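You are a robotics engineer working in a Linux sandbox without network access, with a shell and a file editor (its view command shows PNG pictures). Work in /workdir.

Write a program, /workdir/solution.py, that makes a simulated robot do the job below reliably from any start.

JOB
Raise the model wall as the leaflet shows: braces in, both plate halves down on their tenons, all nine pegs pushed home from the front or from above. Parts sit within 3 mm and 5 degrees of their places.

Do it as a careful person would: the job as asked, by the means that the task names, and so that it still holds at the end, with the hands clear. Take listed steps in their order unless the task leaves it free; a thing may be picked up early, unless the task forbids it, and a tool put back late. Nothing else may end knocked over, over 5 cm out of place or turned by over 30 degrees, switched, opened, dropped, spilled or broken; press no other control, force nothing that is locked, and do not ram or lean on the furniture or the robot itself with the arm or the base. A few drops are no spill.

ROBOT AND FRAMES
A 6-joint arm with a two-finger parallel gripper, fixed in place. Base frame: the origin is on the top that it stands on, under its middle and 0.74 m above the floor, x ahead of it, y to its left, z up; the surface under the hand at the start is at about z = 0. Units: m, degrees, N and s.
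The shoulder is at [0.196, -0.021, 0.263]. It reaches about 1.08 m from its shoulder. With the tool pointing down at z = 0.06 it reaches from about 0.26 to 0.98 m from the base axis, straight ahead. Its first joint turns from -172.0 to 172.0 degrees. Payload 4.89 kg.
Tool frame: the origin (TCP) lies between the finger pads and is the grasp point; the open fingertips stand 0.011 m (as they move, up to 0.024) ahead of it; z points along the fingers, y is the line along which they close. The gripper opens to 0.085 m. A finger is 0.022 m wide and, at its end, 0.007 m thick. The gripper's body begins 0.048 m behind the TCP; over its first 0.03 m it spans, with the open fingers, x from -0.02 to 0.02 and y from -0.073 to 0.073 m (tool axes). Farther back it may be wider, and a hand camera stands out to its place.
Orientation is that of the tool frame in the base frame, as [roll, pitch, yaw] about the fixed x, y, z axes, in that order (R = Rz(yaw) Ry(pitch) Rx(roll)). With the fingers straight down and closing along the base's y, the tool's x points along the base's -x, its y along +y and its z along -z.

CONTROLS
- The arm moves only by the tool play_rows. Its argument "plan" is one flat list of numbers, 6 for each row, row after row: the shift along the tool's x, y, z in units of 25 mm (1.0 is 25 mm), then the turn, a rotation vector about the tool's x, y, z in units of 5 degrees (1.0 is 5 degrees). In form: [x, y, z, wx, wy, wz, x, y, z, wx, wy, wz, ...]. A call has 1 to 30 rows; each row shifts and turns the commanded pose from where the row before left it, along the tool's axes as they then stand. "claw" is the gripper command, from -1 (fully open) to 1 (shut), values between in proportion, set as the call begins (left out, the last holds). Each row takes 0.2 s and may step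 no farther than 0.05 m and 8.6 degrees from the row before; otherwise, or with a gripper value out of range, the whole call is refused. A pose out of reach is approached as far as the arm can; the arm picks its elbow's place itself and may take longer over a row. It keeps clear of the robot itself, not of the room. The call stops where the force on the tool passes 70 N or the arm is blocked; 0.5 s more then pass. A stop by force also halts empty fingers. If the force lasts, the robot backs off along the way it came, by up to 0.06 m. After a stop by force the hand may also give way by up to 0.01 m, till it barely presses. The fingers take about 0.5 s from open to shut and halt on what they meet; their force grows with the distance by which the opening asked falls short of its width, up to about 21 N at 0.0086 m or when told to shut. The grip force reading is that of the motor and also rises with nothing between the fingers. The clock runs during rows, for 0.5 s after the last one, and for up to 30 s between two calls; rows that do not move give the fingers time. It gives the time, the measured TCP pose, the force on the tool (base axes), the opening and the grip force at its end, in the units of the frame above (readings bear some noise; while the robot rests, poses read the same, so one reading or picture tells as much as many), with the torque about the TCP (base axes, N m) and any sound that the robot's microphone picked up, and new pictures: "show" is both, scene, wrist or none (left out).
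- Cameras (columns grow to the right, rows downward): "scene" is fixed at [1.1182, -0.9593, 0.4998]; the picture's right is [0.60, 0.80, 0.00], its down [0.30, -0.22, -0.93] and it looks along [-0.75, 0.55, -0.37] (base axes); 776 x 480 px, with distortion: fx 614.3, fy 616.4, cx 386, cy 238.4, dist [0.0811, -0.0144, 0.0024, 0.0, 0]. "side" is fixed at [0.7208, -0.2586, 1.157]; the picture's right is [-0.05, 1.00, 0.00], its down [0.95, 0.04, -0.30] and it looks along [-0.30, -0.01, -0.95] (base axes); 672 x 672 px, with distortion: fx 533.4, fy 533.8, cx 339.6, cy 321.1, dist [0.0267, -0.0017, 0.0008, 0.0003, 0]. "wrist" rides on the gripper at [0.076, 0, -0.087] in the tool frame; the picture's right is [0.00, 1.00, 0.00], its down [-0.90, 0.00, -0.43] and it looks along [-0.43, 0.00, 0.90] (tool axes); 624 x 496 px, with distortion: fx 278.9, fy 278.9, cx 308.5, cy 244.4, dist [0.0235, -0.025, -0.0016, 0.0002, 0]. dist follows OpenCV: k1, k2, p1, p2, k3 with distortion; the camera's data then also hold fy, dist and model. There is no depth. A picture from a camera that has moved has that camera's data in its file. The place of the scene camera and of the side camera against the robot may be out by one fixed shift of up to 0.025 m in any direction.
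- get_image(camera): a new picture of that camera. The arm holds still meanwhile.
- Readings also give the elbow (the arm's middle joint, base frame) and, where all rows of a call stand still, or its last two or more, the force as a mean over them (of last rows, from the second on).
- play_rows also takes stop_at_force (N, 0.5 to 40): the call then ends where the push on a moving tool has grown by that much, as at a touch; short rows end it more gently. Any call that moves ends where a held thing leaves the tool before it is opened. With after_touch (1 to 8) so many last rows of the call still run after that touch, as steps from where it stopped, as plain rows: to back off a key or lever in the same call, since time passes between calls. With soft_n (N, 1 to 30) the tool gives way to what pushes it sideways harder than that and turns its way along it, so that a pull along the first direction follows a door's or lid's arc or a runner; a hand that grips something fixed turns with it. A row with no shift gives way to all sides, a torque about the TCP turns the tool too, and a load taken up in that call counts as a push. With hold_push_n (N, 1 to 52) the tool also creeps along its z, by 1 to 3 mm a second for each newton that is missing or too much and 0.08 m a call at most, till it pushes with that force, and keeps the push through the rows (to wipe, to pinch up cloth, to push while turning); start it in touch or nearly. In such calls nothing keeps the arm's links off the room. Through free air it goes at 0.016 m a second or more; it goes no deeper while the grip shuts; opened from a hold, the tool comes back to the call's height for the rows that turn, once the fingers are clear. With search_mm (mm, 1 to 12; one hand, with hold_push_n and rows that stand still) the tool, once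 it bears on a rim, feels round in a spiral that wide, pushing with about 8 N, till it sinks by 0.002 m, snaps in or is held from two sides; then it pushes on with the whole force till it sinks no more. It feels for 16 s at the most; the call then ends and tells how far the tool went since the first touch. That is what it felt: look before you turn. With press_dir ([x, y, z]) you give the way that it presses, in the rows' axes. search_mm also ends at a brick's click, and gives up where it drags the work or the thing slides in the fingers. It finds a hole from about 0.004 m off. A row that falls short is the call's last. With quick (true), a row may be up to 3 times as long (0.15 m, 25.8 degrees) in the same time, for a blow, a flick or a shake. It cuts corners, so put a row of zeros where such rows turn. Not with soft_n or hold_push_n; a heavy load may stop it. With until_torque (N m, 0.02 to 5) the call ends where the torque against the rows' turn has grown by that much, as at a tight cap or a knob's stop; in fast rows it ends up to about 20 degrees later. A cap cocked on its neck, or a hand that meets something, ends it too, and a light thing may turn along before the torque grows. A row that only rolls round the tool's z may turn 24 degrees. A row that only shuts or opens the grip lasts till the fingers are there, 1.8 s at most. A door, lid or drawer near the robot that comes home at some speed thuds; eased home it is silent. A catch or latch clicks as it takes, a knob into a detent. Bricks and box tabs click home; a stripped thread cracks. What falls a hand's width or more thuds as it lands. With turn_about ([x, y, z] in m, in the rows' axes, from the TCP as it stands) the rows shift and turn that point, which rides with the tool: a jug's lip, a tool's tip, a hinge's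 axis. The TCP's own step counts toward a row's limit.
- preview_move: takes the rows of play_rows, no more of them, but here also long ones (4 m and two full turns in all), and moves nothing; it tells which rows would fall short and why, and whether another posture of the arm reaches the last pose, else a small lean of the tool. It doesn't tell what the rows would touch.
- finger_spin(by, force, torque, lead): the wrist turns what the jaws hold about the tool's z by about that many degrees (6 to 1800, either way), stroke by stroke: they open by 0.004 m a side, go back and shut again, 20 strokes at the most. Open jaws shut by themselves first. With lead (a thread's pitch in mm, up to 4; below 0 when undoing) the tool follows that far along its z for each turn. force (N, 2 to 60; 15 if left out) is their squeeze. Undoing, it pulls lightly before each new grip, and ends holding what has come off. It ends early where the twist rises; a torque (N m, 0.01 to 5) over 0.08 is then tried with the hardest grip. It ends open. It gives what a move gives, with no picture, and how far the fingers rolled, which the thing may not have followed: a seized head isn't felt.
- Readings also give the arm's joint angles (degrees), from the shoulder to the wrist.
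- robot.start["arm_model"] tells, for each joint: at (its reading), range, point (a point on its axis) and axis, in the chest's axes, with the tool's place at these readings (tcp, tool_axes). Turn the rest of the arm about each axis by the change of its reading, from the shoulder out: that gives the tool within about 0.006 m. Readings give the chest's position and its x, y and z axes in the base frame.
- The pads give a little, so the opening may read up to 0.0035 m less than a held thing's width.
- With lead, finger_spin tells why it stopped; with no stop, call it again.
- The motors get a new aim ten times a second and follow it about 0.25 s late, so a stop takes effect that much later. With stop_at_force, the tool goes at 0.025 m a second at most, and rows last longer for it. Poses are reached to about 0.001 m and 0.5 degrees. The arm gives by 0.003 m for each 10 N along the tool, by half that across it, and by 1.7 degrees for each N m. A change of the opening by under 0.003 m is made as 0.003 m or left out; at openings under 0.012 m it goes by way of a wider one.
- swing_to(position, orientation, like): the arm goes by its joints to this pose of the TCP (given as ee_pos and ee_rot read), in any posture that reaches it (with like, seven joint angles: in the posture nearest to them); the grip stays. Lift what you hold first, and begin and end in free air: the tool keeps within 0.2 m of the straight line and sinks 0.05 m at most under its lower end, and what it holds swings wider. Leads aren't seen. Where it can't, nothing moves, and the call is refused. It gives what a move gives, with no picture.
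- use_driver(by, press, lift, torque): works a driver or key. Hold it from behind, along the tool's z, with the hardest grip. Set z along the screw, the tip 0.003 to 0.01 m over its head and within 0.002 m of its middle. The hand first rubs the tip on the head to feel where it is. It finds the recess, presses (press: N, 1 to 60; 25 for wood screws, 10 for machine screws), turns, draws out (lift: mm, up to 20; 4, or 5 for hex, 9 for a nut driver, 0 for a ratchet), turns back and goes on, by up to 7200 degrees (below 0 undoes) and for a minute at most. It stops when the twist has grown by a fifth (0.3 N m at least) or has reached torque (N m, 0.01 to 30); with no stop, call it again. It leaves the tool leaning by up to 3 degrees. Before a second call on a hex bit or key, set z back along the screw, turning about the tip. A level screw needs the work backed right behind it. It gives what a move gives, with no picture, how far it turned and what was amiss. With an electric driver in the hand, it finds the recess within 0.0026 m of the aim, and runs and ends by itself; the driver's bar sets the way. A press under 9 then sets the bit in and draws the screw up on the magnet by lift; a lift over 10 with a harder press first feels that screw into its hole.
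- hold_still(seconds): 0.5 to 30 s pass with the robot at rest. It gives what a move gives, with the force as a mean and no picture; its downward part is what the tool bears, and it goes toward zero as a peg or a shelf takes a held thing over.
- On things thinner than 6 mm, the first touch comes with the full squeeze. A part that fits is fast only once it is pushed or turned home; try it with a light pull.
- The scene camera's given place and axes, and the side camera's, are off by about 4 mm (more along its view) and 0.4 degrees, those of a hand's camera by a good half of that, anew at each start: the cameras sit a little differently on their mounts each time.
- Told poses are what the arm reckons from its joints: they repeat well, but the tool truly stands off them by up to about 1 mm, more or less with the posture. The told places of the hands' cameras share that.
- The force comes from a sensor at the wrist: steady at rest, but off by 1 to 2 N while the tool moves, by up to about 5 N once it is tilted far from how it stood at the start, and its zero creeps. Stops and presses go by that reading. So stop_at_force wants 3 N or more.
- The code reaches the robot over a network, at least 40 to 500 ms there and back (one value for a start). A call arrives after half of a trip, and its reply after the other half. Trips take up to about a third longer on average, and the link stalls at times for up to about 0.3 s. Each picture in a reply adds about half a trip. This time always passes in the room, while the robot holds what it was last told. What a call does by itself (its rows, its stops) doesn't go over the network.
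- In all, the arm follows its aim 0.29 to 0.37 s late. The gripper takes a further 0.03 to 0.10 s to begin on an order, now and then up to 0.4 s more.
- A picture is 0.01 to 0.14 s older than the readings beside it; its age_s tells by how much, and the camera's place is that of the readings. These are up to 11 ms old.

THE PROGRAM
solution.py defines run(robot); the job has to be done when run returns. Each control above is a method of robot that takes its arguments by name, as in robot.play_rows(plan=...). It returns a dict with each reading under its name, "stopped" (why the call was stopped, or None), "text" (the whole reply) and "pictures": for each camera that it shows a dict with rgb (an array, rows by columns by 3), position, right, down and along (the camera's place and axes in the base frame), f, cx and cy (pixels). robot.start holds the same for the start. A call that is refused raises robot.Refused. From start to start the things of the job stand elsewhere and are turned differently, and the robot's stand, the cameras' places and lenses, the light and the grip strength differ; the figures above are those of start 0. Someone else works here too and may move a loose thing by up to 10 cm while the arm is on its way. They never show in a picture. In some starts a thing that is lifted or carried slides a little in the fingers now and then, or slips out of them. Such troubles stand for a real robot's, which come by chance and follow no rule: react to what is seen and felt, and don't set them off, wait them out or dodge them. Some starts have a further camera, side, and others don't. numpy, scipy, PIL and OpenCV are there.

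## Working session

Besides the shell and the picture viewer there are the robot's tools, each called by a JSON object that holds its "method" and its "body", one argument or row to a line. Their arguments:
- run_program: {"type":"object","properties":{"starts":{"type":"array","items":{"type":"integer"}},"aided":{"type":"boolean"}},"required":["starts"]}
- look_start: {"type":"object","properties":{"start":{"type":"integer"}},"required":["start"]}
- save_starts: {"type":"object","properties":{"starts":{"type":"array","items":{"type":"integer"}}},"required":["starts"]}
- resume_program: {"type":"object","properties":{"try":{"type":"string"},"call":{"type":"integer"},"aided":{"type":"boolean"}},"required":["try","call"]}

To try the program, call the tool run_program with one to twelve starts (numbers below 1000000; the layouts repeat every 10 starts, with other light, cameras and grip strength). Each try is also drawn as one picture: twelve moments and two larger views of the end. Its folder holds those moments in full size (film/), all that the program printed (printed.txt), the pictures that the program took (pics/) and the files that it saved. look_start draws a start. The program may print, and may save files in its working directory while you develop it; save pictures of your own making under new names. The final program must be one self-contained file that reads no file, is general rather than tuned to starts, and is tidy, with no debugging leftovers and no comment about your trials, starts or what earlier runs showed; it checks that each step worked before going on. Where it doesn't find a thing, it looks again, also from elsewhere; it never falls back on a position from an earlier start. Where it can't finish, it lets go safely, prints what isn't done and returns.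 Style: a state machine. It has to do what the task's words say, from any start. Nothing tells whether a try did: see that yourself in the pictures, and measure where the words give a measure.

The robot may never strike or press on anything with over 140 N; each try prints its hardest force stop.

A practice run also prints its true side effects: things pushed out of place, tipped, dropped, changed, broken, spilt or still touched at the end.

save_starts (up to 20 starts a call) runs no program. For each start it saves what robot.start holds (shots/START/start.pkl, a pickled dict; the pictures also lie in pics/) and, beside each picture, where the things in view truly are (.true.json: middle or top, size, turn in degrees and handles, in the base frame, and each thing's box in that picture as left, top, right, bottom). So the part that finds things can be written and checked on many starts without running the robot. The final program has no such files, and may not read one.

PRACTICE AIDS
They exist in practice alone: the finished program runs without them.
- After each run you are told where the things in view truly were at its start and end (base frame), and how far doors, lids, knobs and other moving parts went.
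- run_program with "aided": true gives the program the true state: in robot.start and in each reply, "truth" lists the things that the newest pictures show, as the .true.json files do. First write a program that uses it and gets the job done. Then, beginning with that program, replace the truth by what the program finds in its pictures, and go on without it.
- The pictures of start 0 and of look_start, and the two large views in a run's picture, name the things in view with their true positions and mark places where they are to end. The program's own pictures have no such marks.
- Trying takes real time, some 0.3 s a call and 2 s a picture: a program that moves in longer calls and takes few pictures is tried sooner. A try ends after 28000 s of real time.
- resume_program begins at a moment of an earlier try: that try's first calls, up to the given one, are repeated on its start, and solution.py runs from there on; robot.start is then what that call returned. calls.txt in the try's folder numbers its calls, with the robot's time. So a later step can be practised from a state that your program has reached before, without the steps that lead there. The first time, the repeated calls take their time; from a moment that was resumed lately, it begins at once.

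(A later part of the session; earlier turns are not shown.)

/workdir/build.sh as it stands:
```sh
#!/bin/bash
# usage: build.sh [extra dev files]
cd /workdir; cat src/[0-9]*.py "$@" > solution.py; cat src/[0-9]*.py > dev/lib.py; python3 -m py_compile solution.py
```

```bash
cd /workdir; python3 - <<'E'
from PIL import Image
W=Image.new('RGB',(1280,800))
for i,s in enumerate((307,308)):
    W.paste(Image.open(f'runs/045_start{s}/film.png').crop((0,600,1280,1000)),(0,400*i))
W.save('/tmp/e45.png')
E
./build.sh; awk 'length>140{print FILENAME": "FNR": "length}' solution.py; python3 -m pyflakes solution.py 2>&1 | head; grep -n -i -E "debug|open\(|savez|imwrite|pickle|start [0-9]|run [0-9]" solution.py; diff -r src_v7 src
```

```text
python3.13: No module named pyflakes
diff -r src_v7/30_hand.py src/30_hand.py
31a32,48
> def holds(load, opening, count=100000):
>     """Poses that a held thing may have slid and swung to, with a piece of it as thick as the opening between the pads."""
>     rng, across, tip = np.random.default_rng(0), load.pose[1, :3], fingertip(opening)
>     solids = load.shape.solids
>     pieces = [solid for solid in solids if abs(np.ptp(solid @ across) - opening - 1 * MM) < 3 * MM] or solids
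>     low, high = np.array([(piece.min(0), piece.max(0)) for piece in pieces])[rng.integers(len(pieces), size=count)].swapaxes(0, 1)
>     contacts = rng.uniform(low, high)
>     contacts -= np.outer((contacts - (low + high) / 2) @ across, across)
>     on_pads = rng.uniform((-10 * MM, 0, tip - 25 * MM), (10 * MM, 0, tip), (count, 3))
>     poses = np.tile(np.eye(4), (count, 1, 1))
>     poses[:, :3, :3] = Rotation.from_rotvec(rng.laplace(0, (2, 25, 2), (count, 3)) * DEG).as_matrix() @ load.pose[:3, :3]
>     poses[:, :3, 3] = on_pads - np.einsum("nij,nj->ni", poses[:, :3, :3], contacts)
>     for corner in itertools.product((-9 * MM, 9 * MM), (-opening / 2 - 5 * MM, opening / 2 + 5 * MM), (tip - 2 * MM, tip - 35 * MM)):
>         poses = poses[load.shape.depth(np.einsum("nji,nj->ni", poses[:, :3, :3], corner - poses[:, :3, 3])) > 0]
>     return poses
> 
> 
diff -r src_v7/40_vision.py src/40_vision.py
157a158,177
> def following(shape, view, poses):
>     """For each of many poses in the tool's frame, roughly how much of the shape's edges runs along the picture's."""
>     slopes = np.stack(np.gradient(cv2.GaussianBlur(view.image, (0, 0), 1), axis=(1, 0)), -1)
>     steps = [np.linalg.norm(slopes @ (-np.sin(a), np.cos(a)), axis=2) for a in np.arange(12) * np.pi / 12]
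>     clear = [np.clip((steps[k] - 3 * steps[k - 6] - 1) / 4, 0, 1) for k in range(12)]
>     maps = np.array([cv2.GaussianBlur(cv2.dilate(c, np.ones((7, 7))), (0, 0), 2) - 0.3 for c in clear]) * view.open_area
>     T, scores = inverse(view.camera.mount) @ poses, np.zeros(len(poses))
>     for k in np.random.default_rng(0).permutation(np.flatnonzero(~shape.rim))[:300]:
>         point, tangent, n1, n2 = (T[:, :3, :3] @ v[k] for v in (shape.point, shape.tangent, shape.n1, shape.n2))
>         point += T[:, :3, 3]
>         pixels = view.pixels(point)
>         along = view.pixels(point + MM * tangent) - pixels
>         column, row = np.clip(pixels, 0, np.array(maps.shape[:0:-1]) - 1).astype(int).T
>         first, second = (n1 * point).sum(1) < 0, (n2 * point).sum(1) < 0
>         facing = (first ^ second if shape.smooth[k] else first | second) & (point[:, 2] > 30 * MM)
>         heading = np.rint(np.arctan2(along[:, 1], along[:, 0]) * 12 / np.pi).astype(int) % 12
>         scores += facing * np.linalg.norm(along, axis=1) * maps[heading, row, column]
>     return scores
> 
> 
diff -r src_v7/65_plan.py src/65_plan.py
269c269
<         for tilt in (32, 37, 42) if abs(tool[2, 2]) < 0.3 else ():
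---
>         for tilt in (32, 37, 42) if -0.4 < tool[2, 2] < 0.3 else ():
283c283,285
<         for rest in self.rests(held, [hold[:3, 2]]):
---
>         crosswise = held.shape.half < held.shape.half.max()
>         sides = [nearest_side(held.shape, (hold[:3, 2] + lean * hold[:3, 0]) * crosswise) for lean in (0.3, -0.3)]
>         for rest in self.rests(held, np.unique(sides, axis=0)):
diff -r src_v7/80_bench.py src/80_bench.py
242c242,243
<         for play in (1.5, 4, 9):
---
>         # A peg is dark, and hardly shows against a shadow.
>         for play, least in ((1.5, 0.4 if load.shape is PEG else 0.55), (4, 0.55), (9, 0.55)):
244c245
<             if guess.support > support + 0.07 and guess.samples > 36:
---
>             if guess.support > max(support + 0.07, least) and guess.samples > 36:
249c250
<         if support < 0.55:
---
>         if not support:
251a253,263
> 
>     def find_load(self, view):
>         """Finds a part that the fingers have caught anew, as by a tenon. One that doesn't show has moved as little as it can."""
>         load, pads = self.room.held, shift(z=fingertip(view.opening) - 10 * MM)
>         poses = holds(load, view.opening)
>         fits = [(0.55, min(poses, key=lambda T: np.dot(apart(T, load.pose), (1, 0.002)), default=load.pose))]
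>         for start in poses[np.argsort(-following(load.shape, view, poses))[:40]]:
>             load.pose = start
>             guess = self.fit([load], [view], pads, (3, 1.5, 3, 2, 2, 2))
>             fits.append((guess.support * min(guess.samples / 60, 1), load.pose))
>         load.pose = max(fits, key=lambda fit: fit[0])[1]
diff -r src_v7/90_builder.py src/90_builder.py
8a9
> SHUT = 1.5 * MM  # Fingers that stop any farther apart have something between them.
56a58,68
>     @property
>     def gripping(self):
>         """Whether the fingers stand as far apart as the part is wide where it was to be held."""
>         return abs(self.arm.opening - self.job.grip.width) < 3.5 * MM
> 
>     def check_load(self, view=None):
>         if not self.gripping:
>             raise Slipped("the part has slipped")
>         if view:
>             self.bench.fit_load(view)
> 
172c184
<         if abs(arm.opening - job.grip.width) > 3.5 * MM:
---
>         if not self.gripping:
192c204
<         self.bench.fit_load(arm.picture())
---
>         self.check_load(None if self.room.held.shape is PEG else arm.picture())  # Here a peg stands in the hand's own shadow.
201c213
<         self.bench.fit_load(arm.picture())
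---
>         self.check_load(arm.picture())
211c223
<         self.bench.fit_load(self.views[0])
---
>         self.check_load(self.views[0])
223c235
<         self.bench.fit_load(self.views[-1])
---
>         self.check_load(self.views[-1])
259c271
<         self.bench.fit_load(self.views[-1])
---
>         self.check_load(self.views[-1])
370c382,384
<         holding = part and arm.opening > self.job.grip.width / 2
---
>         holding = part and arm.opening > SHUT
>         if holding and not self.gripping:
>             self.bench.find_load(arm.picture())
387c401,404
<         """Lays the held part on the bench, to be found and taken anew."""
---
>         """Lays the held part on the bench, to be found and taken anew; with no way to a free patch, on what is under it.
> 
>         The hand sinks for as long as it has room and the part gives way, so that one that hangs by its end comes to lie.
>         """
388a406
>         opening = arm.opening + min(JAW_ROOMS)
391,396c409,416
<         goals = (moved(tool, HOVER * EZ) for tool in tools if self.room.clearance(tool, arm.opening + min(JAW_ROOMS)) > 0)
<         route = next(filter(None, map(self.bench.route, itertools.islice(goals, 12))), None)
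<         if route is None:
<             raise Trouble("there is nowhere to lay the part")
<         arm.move(route)
<         arm.feed(-EZ, HOVER, 4)
---
>         goals = (moved(tool, HOVER * EZ) for tool in tools if self.room.clearance(tool, opening) > 0)
>         route, depth = next(filter(None, map(self.bench.route, itertools.islice(goals, 12))), None), 0.0
>         if route:
>             arm.move(route)
>             depth = HOVER
>         while self.room.clearance(moved(arm.aim, -(depth + 5 * MM) * EZ), opening) > 6 * MM:
>             depth += 5 * MM
>         arm.feed(-EZ, depth, 4)
407c427
<         bench.fit_load(view)
---
>         self.check_load(view)
```

View /tmp/e45.png

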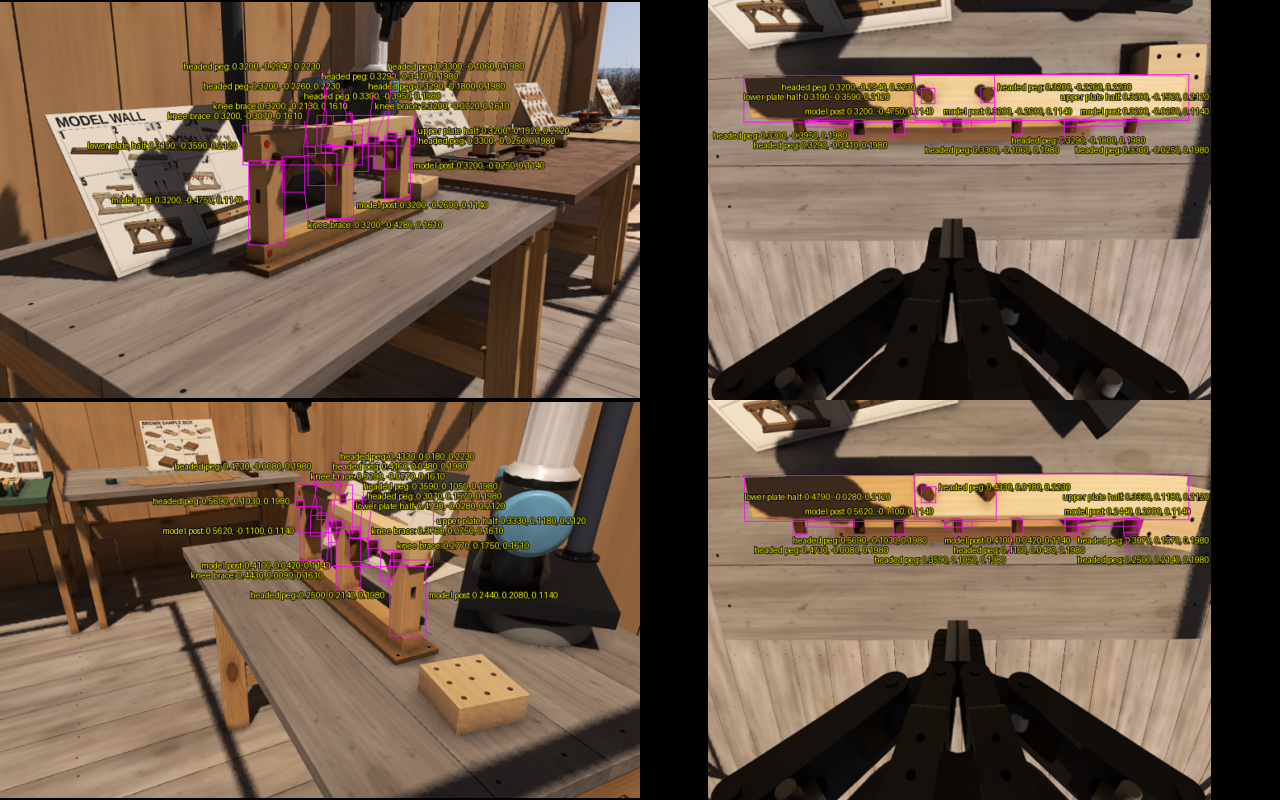

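```bash
cd /workdir && ./build.sh && wc solution.py && md5sum solution.py && grep -n "open(\|trace\|truth" solution.py | head; cp solution.py solution_v8_plain.py; df -h /workdir | tail -1
```

```text
  2360  15552 123849 solution.py
c9fa057613444804752cc9236b9a65d4  solution.py
83:    cosine = (np.trace(A[:3, :3].T @ B[:3, :3]) - 1) / 2
167:        """The same, but closer to the truth beyond edges and corners."""
/dev/vda        252G  8.6G   73G  11% /
```

{"method": "run_program", "body": {
  "starts": [310,311,312,313,314,315,316,317,318,319]
}}

```text
start 310: the program ran to its end; ended at 1559 s after 799 calls; force stops 0; side effects: none; picture: runs/046_start310/film.png
truly, at the start (base frame, m): model post middle [0.494, -0.444, 0.02], turned 77.0 degrees; model post middle [0.378, -0.414, 0.02], turned 82.0 degrees; model post middle [0.486, -0.189, 0.02], turned 109.0 degrees; knee brace middle [0.399, -0.215, 0.009], turned 92.0 degrees; knee brace middle [0.379, -0.029, 0.009], turned 77.0 degrees; knee brace middle [0.466, -0.003, 0.009], turned 70.0 degrees; knee brace middle [0.457, 0.142, 0.009], turned 98.0 degrees; lower plate half middle [0.303, -0.624, 0.024], turned -176.0 degrees; upper plate half middle [0.31, -0.766, 0.024], turned 165.0 degrees; headed peg middle [0.282, 0.13, 0.037], turned 94.0 degrees; headed peg middle [0.242, 0.127, 0.037], turned 94.0 degrees; headed peg middle [0.202, 0.125, 0.037], turned 94.0 degrees; headed peg middle [0.28, 0.17, 0.037], turned 94.0 degrees; headed peg middle [0.24, 0.167, 0.037], turned 94.0 degrees; headed peg middle [0.2, 0.165, 0.037], turned 94.0 degrees; headed peg middle [0.277, 0.21, 0.037], turned 94.0 degrees
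truly, at the end (base frame, m): model post middle [0.27, -0.475, 0.114], turned -90.0 degrees; model post middle [0.27, -0.26, 0.114], turned 90.0 degrees; model post middle [0.27, -0.025, 0.114], turned -90.0 degrees; knee brace middle [0.27, -0.072, 0.161], turned -90.0 degrees; knee brace middle [0.269, -0.213, 0.161], turned -90.0 degrees; knee brace middle [0.269, -0.428, 0.161], turned -90.0 degrees; knee brace middle [0.269, -0.307, 0.161], turned -90.0 degrees; lower plate half middle [0.269, -0.358, 0.212], turned 90.0 degrees; upper plate half middle [0.269, -0.151, 0.212], turned 90.0 degrees; headed peg middle [0.278, -0.394, 0.198], turned -90.0 degrees; headed peg middle [0.279, -0.179, 0.198], turned -90.0 degrees; headed peg middle [0.279, -0.025, 0.198], turned -90.0 degrees; headed peg middle [0.269, -0.226, 0.223], turned 90.0 degrees; headed peg middle [0.279, -0.34, 0.198], turned -90.0 degrees; headed peg middle [0.279, -0.105, 0.198], turned -85.0 degrees; headed peg middle [0.269, -0.294, 0.223], turned 0.0 degrees
The wall is raised and pegged.

start 311: the program ran to its end; ended at 1507 s after 807 calls; force stops 0; side effects: none; picture: runs/046_start311/film.png
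truly, at the start (base frame, m): model post middle [0.527, -0.424, 0.02], turned 91.0 degrees; model post middle [0.439, -0.399, 0.02], turned 83.0 degrees; model post middle [0.544, -0.187, 0.02], turned 86.0 degrees; knee brace middle [0.422, -0.207, 0.009], turned 101.0 degrees; knee brace middle [0.433, -0.062, 0.009], turned 116.0 degrees; knee brace middle [0.539, 0.041, 0.009], turned 80.0 degrees; knee brace middle [0.428, 0.138, 0.009], turned 97.0 degrees; lower plate half middle [0.323, -0.602, 0.024], turned 171.0 degrees; upper plate half middle [0.394, -0.71, 0.024], turned 178.0 degrees; headed peg middle [0.31, 0.12, 0.037], turned 65.0 degrees; headed peg middle [0.274, 0.137, 0.037], turned 65.0 degrees; headed peg middle [0.237, 0.154, 0.037], turned 65.0 degrees; headed peg middle [0.327, 0.156, 0.037], turned 65.0 degrees; headed peg middle [0.29, 0.173, 0.037], turned 65.0 degrees; headed peg middle [0.254, 0.19, 0.037], turned 65.0 degrees; headed peg middle [0.344, 0.192, 0.037], turned 65.0 degrees
truly, at the end (base frame, m): model post middle [0.32, -0.025, 0.114], turned 90.0 degrees; model post middle [0.32, -0.26, 0.114], turned 90.0 degrees; model post middle [0.32, -0.475, 0.114], turned -90.0 degrees; knee brace middle [0.32, -0.307, 0.161], turned -90.0 degrees; knee brace middle [0.319, -0.213, 0.161], turned 90.0 degrees; knee brace middle [0.32, -0.428, 0.161], turned -90.0 degrees; knee brace middle [0.319, -0.072, 0.161], turned -91.0 degrees; lower plate half middle [0.32, -0.359, 0.212], turned 90.0 degrees; upper plate half middle [0.319, -0.151, 0.212], turned 90.0 degrees; headed peg middle [0.328, -0.179, 0.198], turned -98.0 degrees; headed peg middle [0.328, -0.105, 0.198], turned -90.0 degrees; headed peg middle [0.328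, -0.025, 0.198], turned -88.0 degrees; headed peg middle [0.329, -0.394, 0.198], turned -90.0 degrees; headed peg middle [0.329, -0.341, 0.198], turned -90.0 degrees; headed peg middle [0.328, -0.26, 0.198], turned -90.0 degrees; headed peg middle [0.319, -0.294, 0.223], turned 1.0 degrees
Setback in carry: the part slipped out of the fingers
The wall is raised and pegged.

start 312: the program ran to its end; ended at 1286 s after 791 calls; force stops 0; side effects: none; picture: runs/046_start312/film.png
truly, at the start (base frame, m): model post middle [0.539, -0.421, 0.02], turned 100.0 degrees; model post middle [0.441, -0.407, 0.02], turned 86.0 degrees; model post middle [0.544, -0.183, 0.02], turned 80.0 degrees; knee brace middle [0.451, -0.196, 0.009], turned 82.0 degrees; knee brace middle [0.405, -0.041, 0.009], turned 91.0 degrees; knee brace middle [0.532, 0.025, 0.009], turned 93.0 degrees; knee brace middle [0.416, 0.18, 0.009], turned 85.0 degrees; lower plate half middle [0.327, -0.591, 0.024], turned 11.0 degrees; upper plate half middle [0.296, -0.744, 0.024], turned -156.0 degrees; headed peg middle [0.354, 0.107, 0.037], turned 88.0 degrees; headed peg middle [0.314, 0.108, 0.037], turned 88.0 degrees; headed peg middle [0.274, 0.11, 0.037], turned 88.0 degrees; headed peg middle [0.355, 0.147, 0.037], turned 88.0 degrees; headed peg middle [0.315, 0.148, 0.037], turned 88.0 degrees; headed peg middle [0.275, 0.15, 0.037], turned 88.0 degrees; headed peg middle [0.356, 0.187, 0.037], turned 88.0 degrees
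truly, at the end (base frame, m): model post middle [0.32, -0.025, 0.114], turned 90.0 degrees; model post middle [0.32, -0.26, 0.114], turned 90.0 degrees; model post middle [0.32, -0.475, 0.114], turned -90.0 degrees; knee brace middle [0.319, -0.307, 0.161], turned -90.0 degrees; knee brace middle [0.319, -0.213, 0.161], turned -90.0 degrees; knee brace middle [0.319, -0.428, 0.161], turned -90.0 degrees; knee brace middle [0.32, -0.072, 0.161], turned -90.0 degrees; lower plate half middle [0.319, -0.358, 0.212], turned 90.0 degrees; upper plate half middle [0.32, -0.151, 0.212], turned 90.0 degrees; headed peg middle [0.328, -0.394, 0.198], turned -84.0 degrees; headed peg middle [0.329, -0.259, 0.198], turned -180.0 degrees; headed peg middle [0.33, -0.025, 0.198], turned 89.0 degrees; headed peg middle [0.319, -0.225, 0.223], turned 30.0 degrees; headed peg middle [0.328, -0.34, 0.198], turned -90.0 degrees; headed peg middle [0.329, -0.105, 0.198], turned 96.0 degrees; headed peg middle [0.319, -0.293, 0.223], turned 90.0 degrees
The wall is raised and pegged.

start 313: the program ran to its end; ended at 1368 s after 824 calls; force stops 0; side effects: none; picture: runs/046_start313/film.png
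truly, at the start (base frame, m): model post middle [0.517, -0.415, 0.02], turned 89.0 degrees; model post middle [0.423, -0.407, 0.02], turned 92.0 degrees; model post middle [0.552, -0.202, 0.02], turned 94.0 degrees; knee brace middle [0.421, -0.21, 0.009], turned 93.0 degrees; knee brace middle [0.415, -0.018, 0.009], turned 100.0 degrees; knee brace middle [0.507, 0.023, 0.009], turned 104.0 degrees; knee brace middle [0.39, 0.146, 0.009], turned 65.0 degrees; lower plate half middle [0.409, -0.583, 0.024], turned -176.0 degrees; upper plate half middle [0.431, -0.697, 0.024], turned -15.0 degrees; headed peg middle [0.307, 0.118, 0.037], turned 93.0 degrees; headed peg middle [0.267, 0.116, 0.037], turned 93.0 degrees; headed peg middle [0.227, 0.115, 0.037], turned 93.0 degrees; headed peg middle [0.305, 0.158, 0.037], turned 93.0 degrees; headed peg middle [0.265, 0.156, 0.037], turned 93.0 degrees; headed peg middle [0.225, 0.155, 0.037], turned 93.0 degrees; headed peg middle [0.303, 0.198, 0.037], turned 93.0 degrees
truly, at the end (base frame, m): model post middle [0.32, -0.26, 0.114], turned 90.0 degrees; model post middle [0.32, -0.025, 0.114], turned 90.0 degrees; model post middle [0.32, -0.475, 0.114], turned -90.0 degrees; knee brace middle [0.32, -0.307, 0.161], turned -90.0 degrees; knee brace middle [0.319, -0.212, 0.161], turned -90.0 degrees; knee brace middle [0.32, -0.428, 0.161], turned -90.0 degrees; knee brace middle [0.319, -0.072, 0.161], turned -90.0 degrees; lower plate half middle [0.319, -0.358, 0.212], turned 90.0 degrees; upper plate half middle [0.319, -0.151, 0.212], turned 90.0 degrees; headed peg middle [0.328, -0.024, 0.198], turned 90.0 degrees; headed peg middle [0.329, -0.259, 0.198], turned 90.0 degrees; headed peg middle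 [0.328, -0.105, 0.198], turned -18.0 degrees; headed peg middle [0.32, -0.226, 0.223], turned 45.0 degrees; headed peg middle [0.329, -0.34, 0.198], turned -90.0 degrees; headed peg middle [0.328, -0.179, 0.198], turned -90.0 degrees; headed peg middle [0.319, -0.293, 0.223], turned 0.0 degrees
Setback in carry: the part slipped out of the fingers
The wall is raised and pegged.

start 314: the program ran to its end; ended at 1394 s after 820 calls; force stops 0; side effects: none; picture: runs/046_start314/film.png
truly, at the start (base frame, m): model post middle [0.678, 0.052, 0.02], turned 139.0 degrees; model post middle [0.598, 0.002, 0.02], turned 138.0 degrees; model post middle [0.527, 0.225, 0.02], turned 155.0 degrees; knee brace middle [0.458, 0.126, 0.009], turned 133.0 degrees; knee brace middle [0.332, 0.29, 0.009], turned 152.0 degrees; knee brace middle [0.362, 0.365, 0.009], turned 129.0 degrees; knee brace middle [0.218, 0.462, 0.009], turned 98.0 degrees; lower plate half middle [0.687, -0.157, 0.024], turned 43.0 degrees; upper plate half middle [0.736, -0.27, 0.024], turned -150.0 degrees; headed peg middle [0.156, 0.322, 0.037], turned 107.0 degrees; headed peg middle [0.118, 0.31, 0.037], turned 107.0 degrees; headed peg middle [0.08, 0.298, 0.037], turned 107.0 degrees; headed peg middle [0.144, 0.36, 0.037], turned 107.0 degrees; headed peg middle [0.106, 0.348, 0.037], turned 107.0 degrees; headed peg middle [0.068, 0.336, 0.037], turned 107.0 degrees; headed peg middle [0.132, 0.399, 0.037], turned 107.0 degrees
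truly, at the end (base frame, m): model post middle [0.562, -0.11, 0.114], turned -45.0 degrees; model post middle [0.41, 0.042, 0.114], turned -45.0 degrees; model post middle [0.244, 0.208, 0.114], turned 135.0 degrees; knee brace middle [0.277, 0.175, 0.161], turned -45.0 degrees; knee brace middle [0.376, 0.076, 0.161], turned -45.0 degrees; knee brace middle [0.529, -0.077, 0.161], turned -45.0 degrees; knee brace middle [0.443, 0.009, 0.161], turned -45.0 degrees; lower plate half middle [0.48, -0.028, 0.212], turned 135.0 degrees; upper plate half middle [0.333, 0.119, 0.212], turned 135.0 degrees; headed peg middle [0.36, 0.106, 0.198], turned -45.0 degrees; headed peg middle [0.307, 0.158, 0.198], turned -40.0 degrees; headed peg middle [0.251, 0.215, 0.198], turned -46.0 degrees; headed peg middle [0.474, -0.008, 0.198], turned -36.0 degrees; headed peg middle [0.511, -0.047, 0.198], turned -45.0 degrees; headed peg middle [0.416, 0.048, 0.198], turned -45.0 degrees; headed peg middle [0.434, 0.019, 0.223], turned -134.0 degrees
Setback in approach: the part has been moved
The wall is raised and pegged.

start 315: the program ran to its end; ended at 1400 s after 774 calls; force stops 0; side effects: none; picture: runs/046_start315/film.png
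truly, at the start (base frame, m): model post middle [0.609, 0.162, 0.02], turned 134.0 degrees; model post middle [0.546, 0.054, 0.02], turned 121.0 degrees; model post middle [0.456, 0.326, 0.02], turned 132.0 degrees; knee brace middle [0.437, 0.222, 0.009], turned -54.0 degrees; knee brace middle [0.323, 0.322, 0.009], turned 127.0 degrees; knee brace middle [0.313, 0.477, 0.009], turned 145.0 degrees; knee brace middle [0.143, 0.457, 0.009], turned 150.0 degrees; lower plate half middle [0.606, -0.138, 0.024], turned -134.0 degrees; upper plate half middle [0.699, -0.221, 0.024], turned 52.0 degrees; headed peg middle [0.083, 0.339, 0.037], turned 146.0 degrees; headed peg middle [0.06, 0.306, 0.037], turned 146.0 degrees; headed peg middle [0.038, 0.272, 0.037], turned 146.0 degrees; headed peg middle [0.05, 0.361, 0.037], turned 146.0 degrees; headed peg middle [0.027, 0.328, 0.037], turned 146.0 degrees; headed peg middle [0.005, 0.295, 0.037], turned 146.0 degrees; headed peg middle [0.016, 0.384, 0.037], turned 146.0 degrees
truly, at the end (base frame, m): model post middle [0.491, -0.039, 0.114], turned -45.0 degrees; model post middle [0.339, 0.113, 0.114], turned -45.0 degrees; model post middle [0.173, 0.279, 0.114], turned -45.0 degrees; knee brace middle [0.306, 0.146, 0.161], turned -45.0 degrees; knee brace middle [0.207, 0.246, 0.161], turned -45.0 degrees; knee brace middle [0.458, -0.006, 0.161], turned -45.0 degrees; knee brace middle [0.373, 0.08, 0.161], turned -45.0 degrees; lower plate half middle [0.409, 0.043, 0.212], turned 135.0 degrees; upper plate half middle [0.263, 0.19, 0.212], turned 135.0 degrees; headed peg middle [0.441, 0.025, 0.198], turned 135.0 degrees; headed peg middle [0.289, 0.177, 0.198], turned 125.0 degrees; headed peg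 middle [0.18, 0.286, 0.198], turned -43.0 degrees; headed peg middle [0.316, 0.137, 0.223], turned 135.0 degrees; headed peg middle [0.403, 0.063, 0.198], turned -39.0 degrees; headed peg middle [0.237, 0.229, 0.198], turned -41.0 degrees; headed peg middle [0.363, 0.09, 0.223], turned -135.0 degrees
The wall is raised and pegged.

start 316: the program ran to its end; ended at 1442 s after 853 calls; force stops 0; side effects: none; picture: runs/046_start316/film.png
truly, at the start (base frame, m): model post middle [0.531, -0.43, 0.02], turned 82.0 degrees; model post middle [0.457, -0.427, 0.02], turned 89.0 degrees; model post middle [0.518, -0.203, 0.02], turned 81.0 degrees; knee brace middle [0.427, -0.216, 0.009], turned 82.0 degrees; knee brace middle [0.431, -0.064, 0.009], turned 92.0 degrees; knee brace middle [0.529, 0.034, 0.009], turned 72.0 degrees; knee brace middle [0.435, 0.155, 0.009], turned 107.0 degrees; lower plate half middle [0.424, -0.594, 0.024], turned 180.0 degrees; upper plate half middle [0.404, -0.715, 0.024], turned -21.0 degrees; headed peg middle [0.315, 0.118, 0.037], turned 98.0 degrees; headed peg middle [0.275, 0.112, 0.037], turned 98.0 degrees; headed peg middle [0.236, 0.106, 0.037], turned 98.0 degrees; headed peg middle [0.309, 0.157, 0.037], turned 98.0 degrees; headed peg middle [0.269, 0.151, 0.037], turned 98.0 degrees; headed peg middle [0.23, 0.146, 0.037], turned 98.0 degrees; headed peg middle [0.303, 0.197, 0.037], turned 98.0 degrees
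truly, at the end (base frame, m): model post middle [0.32, -0.025, 0.114], turned -91.0 degrees; model post middle [0.32, -0.26, 0.114], turned 90.0 degrees; model post middle [0.32, -0.475, 0.114], turned -90.0 degrees; knee brace middle [0.32, -0.307, 0.161], turned -90.0 degrees; knee brace middle [0.319, -0.213, 0.161], turned -90.0 degrees; knee brace middle [0.319, -0.428, 0.161], turned -90.0 degrees; knee brace middle [0.32, -0.072, 0.161], turned -90.0 degrees; lower plate half middle [0.319, -0.358, 0.212], turned 90.0 degrees; upper plate half middle [0.32, -0.151, 0.212], turned 90.0 degrees; headed peg middle [0.329, -0.475, 0.198], turned 8.0 degrees; headed peg middle [0.329, -0.179, 0.198], turned -90.0 degrees; headed peg middle [0.33, -0.024, 0.198], turned -90.0 degrees; headed peg middle [0.32, -0.226, 0.223], turned 58.0 degrees; headed peg middle [0.329, -0.34, 0.198], turned 99.0 degrees; headed peg middle [0.329, -0.105, 0.198], turned -87.0 degrees; headed peg middle [0.32, -0.294, 0.223], turned 31.0 degrees
The wall is raised and pegged.

start 317: the program ran to its end; ended at 1331 s after 792 calls; force stops 0; side effects: none; picture: runs/046_start317/film.png
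truly, at the start (base frame, m): model post middle [0.523, -0.41, 0.02], turned 91.0 degrees; model post middle [0.442, -0.391, 0.02], turned 98.0 degrees; model post middle [0.542, -0.195, 0.02], turned 86.0 degrees; knee brace middle [0.43, -0.219, 0.009], turned 137.0 degrees; knee brace middle [0.457, -0.075, 0.009], turned 79.0 degrees; knee brace middle [0.533, 0.003, 0.009], turned 84.0 degrees; knee brace middle [0.462, 0.172, 0.009], turned 120.0 degrees; lower plate half middle [0.353, -0.587, 0.024], turned -6.0 degrees; upper plate half middle [0.406, -0.74, 0.024], turned 178.0 degrees; headed peg middle [0.297, 0.126, 0.037], turned 95.0 degrees; headed peg middle [0.257, 0.122, 0.037], turned 95.0 degrees; headed peg middle [0.217, 0.119, 0.037], turned 95.0 degrees; headed peg middle [0.293, 0.166, 0.037], turned 95.0 degrees; headed peg middle [0.253, 0.162, 0.037], turned 95.0 degrees; headed peg middle [0.214, 0.159, 0.037], turned 95.0 degrees; headed peg middle [0.29, 0.205, 0.037], turned 95.0 degrees
truly, at the end (base frame, m): model post middle [0.32, -0.26, 0.114], turned 90.0 degrees; model post middle [0.32, -0.475, 0.114], turned -90.0 degrees; model post middle [0.32, -0.025, 0.114], turned 89.0 degrees; knee brace middle [0.32, -0.072, 0.161], turned -90.0 degrees; knee brace middle [0.319, -0.213, 0.161], turned -90.0 degrees; knee brace middle [0.319, -0.307, 0.161], turned -90.0 degrees; knee brace middle [0.32, -0.428, 0.161], turned -90.0 degrees; lower plate half middle [0.319, -0.358, 0.212], turned 90.0 degrees; upper plate half middle [0.32, -0.151, 0.212], turned 90.0 degrees; headed peg middle [0.329, -0.394, 0.198], turned -90.0 degrees; headed peg middle [0.329, -0.179, 0.198], turned 90.0 degrees; headed peg middle [0.33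, -0.025, 0.198], turned 138.0 degrees; headed peg middle [0.319, -0.225, 0.223], turned 59.0 degrees; headed peg middle [0.329, -0.34, 0.198], turned -90.0 degrees; headed peg middle [0.329, -0.105, 0.198], turned -90.0 degrees; headed peg middle [0.32, -0.293, 0.223], turned -59.0 degrees
Setback in approach: the part has been moved
The wall is raised and pegged.

start 318: the program ran to its end; ended at 1497 s after 825 calls; force stops 0; side effects: none; picture: runs/046_start318/film.png
truly, at the start (base frame, m): model post middle [0.66, 0.082, 0.02], turned 123.0 degrees; model post middle [0.598, 0.007, 0.02], turned 129.0 degrees; model post middle [0.505, 0.237, 0.02], turned 150.0 degrees; knee brace middle [0.436, 0.148, 0.009], turned 129.0 degrees; knee brace middle [0.318, 0.259, 0.009], turned 131.0 degrees; knee brace middle [0.352, 0.377, 0.009], turned 151.0 degrees; knee brace middle [0.188, 0.444, 0.009], turned 132.0 degrees; lower plate half middle [0.712, -0.098, 0.024], turned -132.0 degrees; upper plate half middle [0.777, -0.229, 0.024], turned -150.0 degrees; headed peg middle [0.166, 0.34, 0.037], turned 127.0 degrees; headed peg middle [0.134, 0.317, 0.037], turned 127.0 degrees; headed peg middle [0.102, 0.293, 0.037], turned 127.0 degrees; headed peg middle [0.142, 0.372, 0.037], turned 127.0 degrees; headed peg middle [0.11, 0.349, 0.037], turned 127.0 degrees; headed peg middle [0.078, 0.325, 0.037], turned 127.0 degrees; headed peg middle [0.118, 0.405, 0.037], turned 127.0 degrees
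truly, at the end (base frame, m): model post middle [0.244, 0.208, 0.114], turned 134.0 degrees; model post middle [0.41, 0.042, 0.114], turned -45.0 degrees; model post middle [0.562, -0.11, 0.114], turned -45.0 degrees; knee brace middle [0.443, 0.009, 0.161], turned -45.0 degrees; knee brace middle [0.277, 0.175, 0.161], turned -45.0 degrees; knee brace middle [0.529, -0.077, 0.161], turned -45.0 degrees; knee brace middle [0.376, 0.075, 0.161], turned -45.0 degrees; lower plate half middle [0.479, -0.028, 0.212], turned 135.0 degrees; upper plate half middle [0.333, 0.119, 0.212], turned 135.0 degrees; headed peg middle [0.416, 0.049, 0.198], turned -45.0 degrees; headed peg middle [0.307, 0.158, 0.198], turned -40.0 degrees; headed peg middle [0.25, 0.216, 0.198], turned -45.0 degrees; headed peg middle [0.512, -0.046, 0.198], turned -45.0 degrees; headed peg middle [0.473, -0.009, 0.198], turned -40.0 degrees; headed peg middle [0.36, 0.106, 0.198], turned 79.0 degrees; headed peg middle [0.434, 0.019, 0.223], turned -165.0 degrees
The wall is raised and pegged.

start 319: the program ran to its end; ended at 1801 s after 874 calls; force stops 0; side effects: none; picture: runs/046_start319/film.png
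truly, at the start (base frame, m): model post middle [0.531, -0.414, 0.02], turned 79.0 degrees; model post middle [0.442, -0.469, 0.02], turned 90.0 degrees; model post middle [0.528, -0.18, 0.02], turned 90.0 degrees; knee brace middle [0.442, -0.227, 0.009], turned 119.0 degrees; knee brace middle [0.408, -0.034, 0.009], turned 94.0 degrees; knee brace middle [0.549, 0.002, 0.009], turned 106.0 degrees; knee brace middle [0.441, 0.164, 0.009], turned 89.0 degrees; lower plate half middle [0.344, -0.615, 0.024], turned 179.0 degrees; upper plate half middle [0.332, -0.736, 0.024], turned -23.0 degrees; headed peg middle [0.33, 0.104, 0.037], turned 85.0 degrees; headed peg middle [0.29, 0.107, 0.037], turned 85.0 degrees; headed peg middle [0.25, 0.11, 0.037], turned 85.0 degrees; headed peg middle [0.333, 0.144, 0.037], turned 85.0 degrees; headed peg middle [0.294, 0.147, 0.037], turned 85.0 degrees; headed peg middle [0.254, 0.15, 0.037], turned 85.0 degrees; headed peg middle [0.337, 0.184, 0.037], turned 85.0 degrees
truly, at the end (base frame, m): model post middle [0.32, -0.025, 0.114], turned 89.0 degrees; model post middle [0.32, -0.26, 0.114], turned 90.0 degrees; model post middle [0.32, -0.475, 0.114], turned -90.0 degrees; knee brace middle [0.319, -0.213, 0.161], turned -90.0 degrees; knee brace middle [0.319, -0.307, 0.161], turned -90.0 degrees; knee brace middle [0.319, -0.428, 0.161], turned -90.0 degrees; knee brace middle [0.32, -0.072, 0.161], turned -90.0 degrees; lower plate half middle [0.319, -0.358, 0.212], turned 90.0 degrees; upper plate half middle [0.32, -0.151, 0.212], turned 90.0 degrees; headed peg middle [0.328, -0.394, 0.198], turned -90.0 degrees; headed peg middle [0.329, -0.179, 0.198], turned -105.0 degrees; headed peg middle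 [0.329, -0.024, 0.198], turned -90.0 degrees; headed peg middle [0.319, -0.225, 0.223], turned 90.0 degrees; headed peg middle [0.328, -0.34, 0.198], turned -90.0 degrees; headed peg middle [0.33, -0.105, 0.198], turned 95.0 degrees; headed peg middle [0.319, -0.293, 0.223], turned 121.0 degrees
Setback in lift: the part slipped out of the fingers
Setback in approach: the part has been moved
Setback in lift: the part slipped out of the fingers
The wall is raised and pegged.
```

```bash
cd /workdir && md5sum solution.py solution_v8_plain.py && cat dev/ends.py && export OMP_NUM_THREADS=1 OPENBLAS_NUM_THREADS=1 && python3 dev/ends.py /tmp/e1.png runs/046_start31{0,1,2} && python3 dev/ends.py /tmp/e2.png runs/046_start31{3,4,5} && python3 dev/ends.py /tmp/e3.png runs/046_start31{6,7} && python3 dev/ends.py /tmp/e4.png runs/046_start31{8,9}; ls -la /tmp/e?.png
```

```text
c9fa057613444804752cc9236b9a65d4  solution.py
c9fa057613444804752cc9236b9a65d4  solution_v8_plain.py
"""usage: ends.py out.png run_folder...  first and last scene frame, and last wrist picture, of each try"""
import sys, glob, os
from PIL import Image, ImageDraw
out, runs = sys.argv[1], sys.argv[2:]
W = Image.new('RGB', (560 * 2 + 620, 350 * len(runs)))
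for i, r in enumerate(runs):
    fs = sorted(glob.glob(r + '/film/*.png'))
    last = max(glob.glob(r + '/pics/*_wrist.png'), key=lambda f: int(os.path.basename(f).split('_')[0]))
    W.paste(Image.open(fs[0]).resize((560, 350)), (0, 350 * i)); W.paste(Image.open(fs[-1]).resize((560, 350)), (560, 350 * i))
    W.paste(Image.open(last).crop((2, 0, 622, 350)), (1120, 350 * i))
    ImageDraw.Draw(W).text((5, 350 * i + 5), r, fill='yellow')
W.save(out)
-rw-r--r-- 1 agent agent 2331961 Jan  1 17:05 /tmp/e1.png
-rw-r--r-- 1 agent agent 2223687 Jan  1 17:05 /tmp/e2.png
-rw-r--r-- 1 agent agent 1474108 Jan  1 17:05 /tmp/e3.png
-rw-r--r-- 1 agent agent 1494674 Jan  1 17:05 /tmp/e4.png
```

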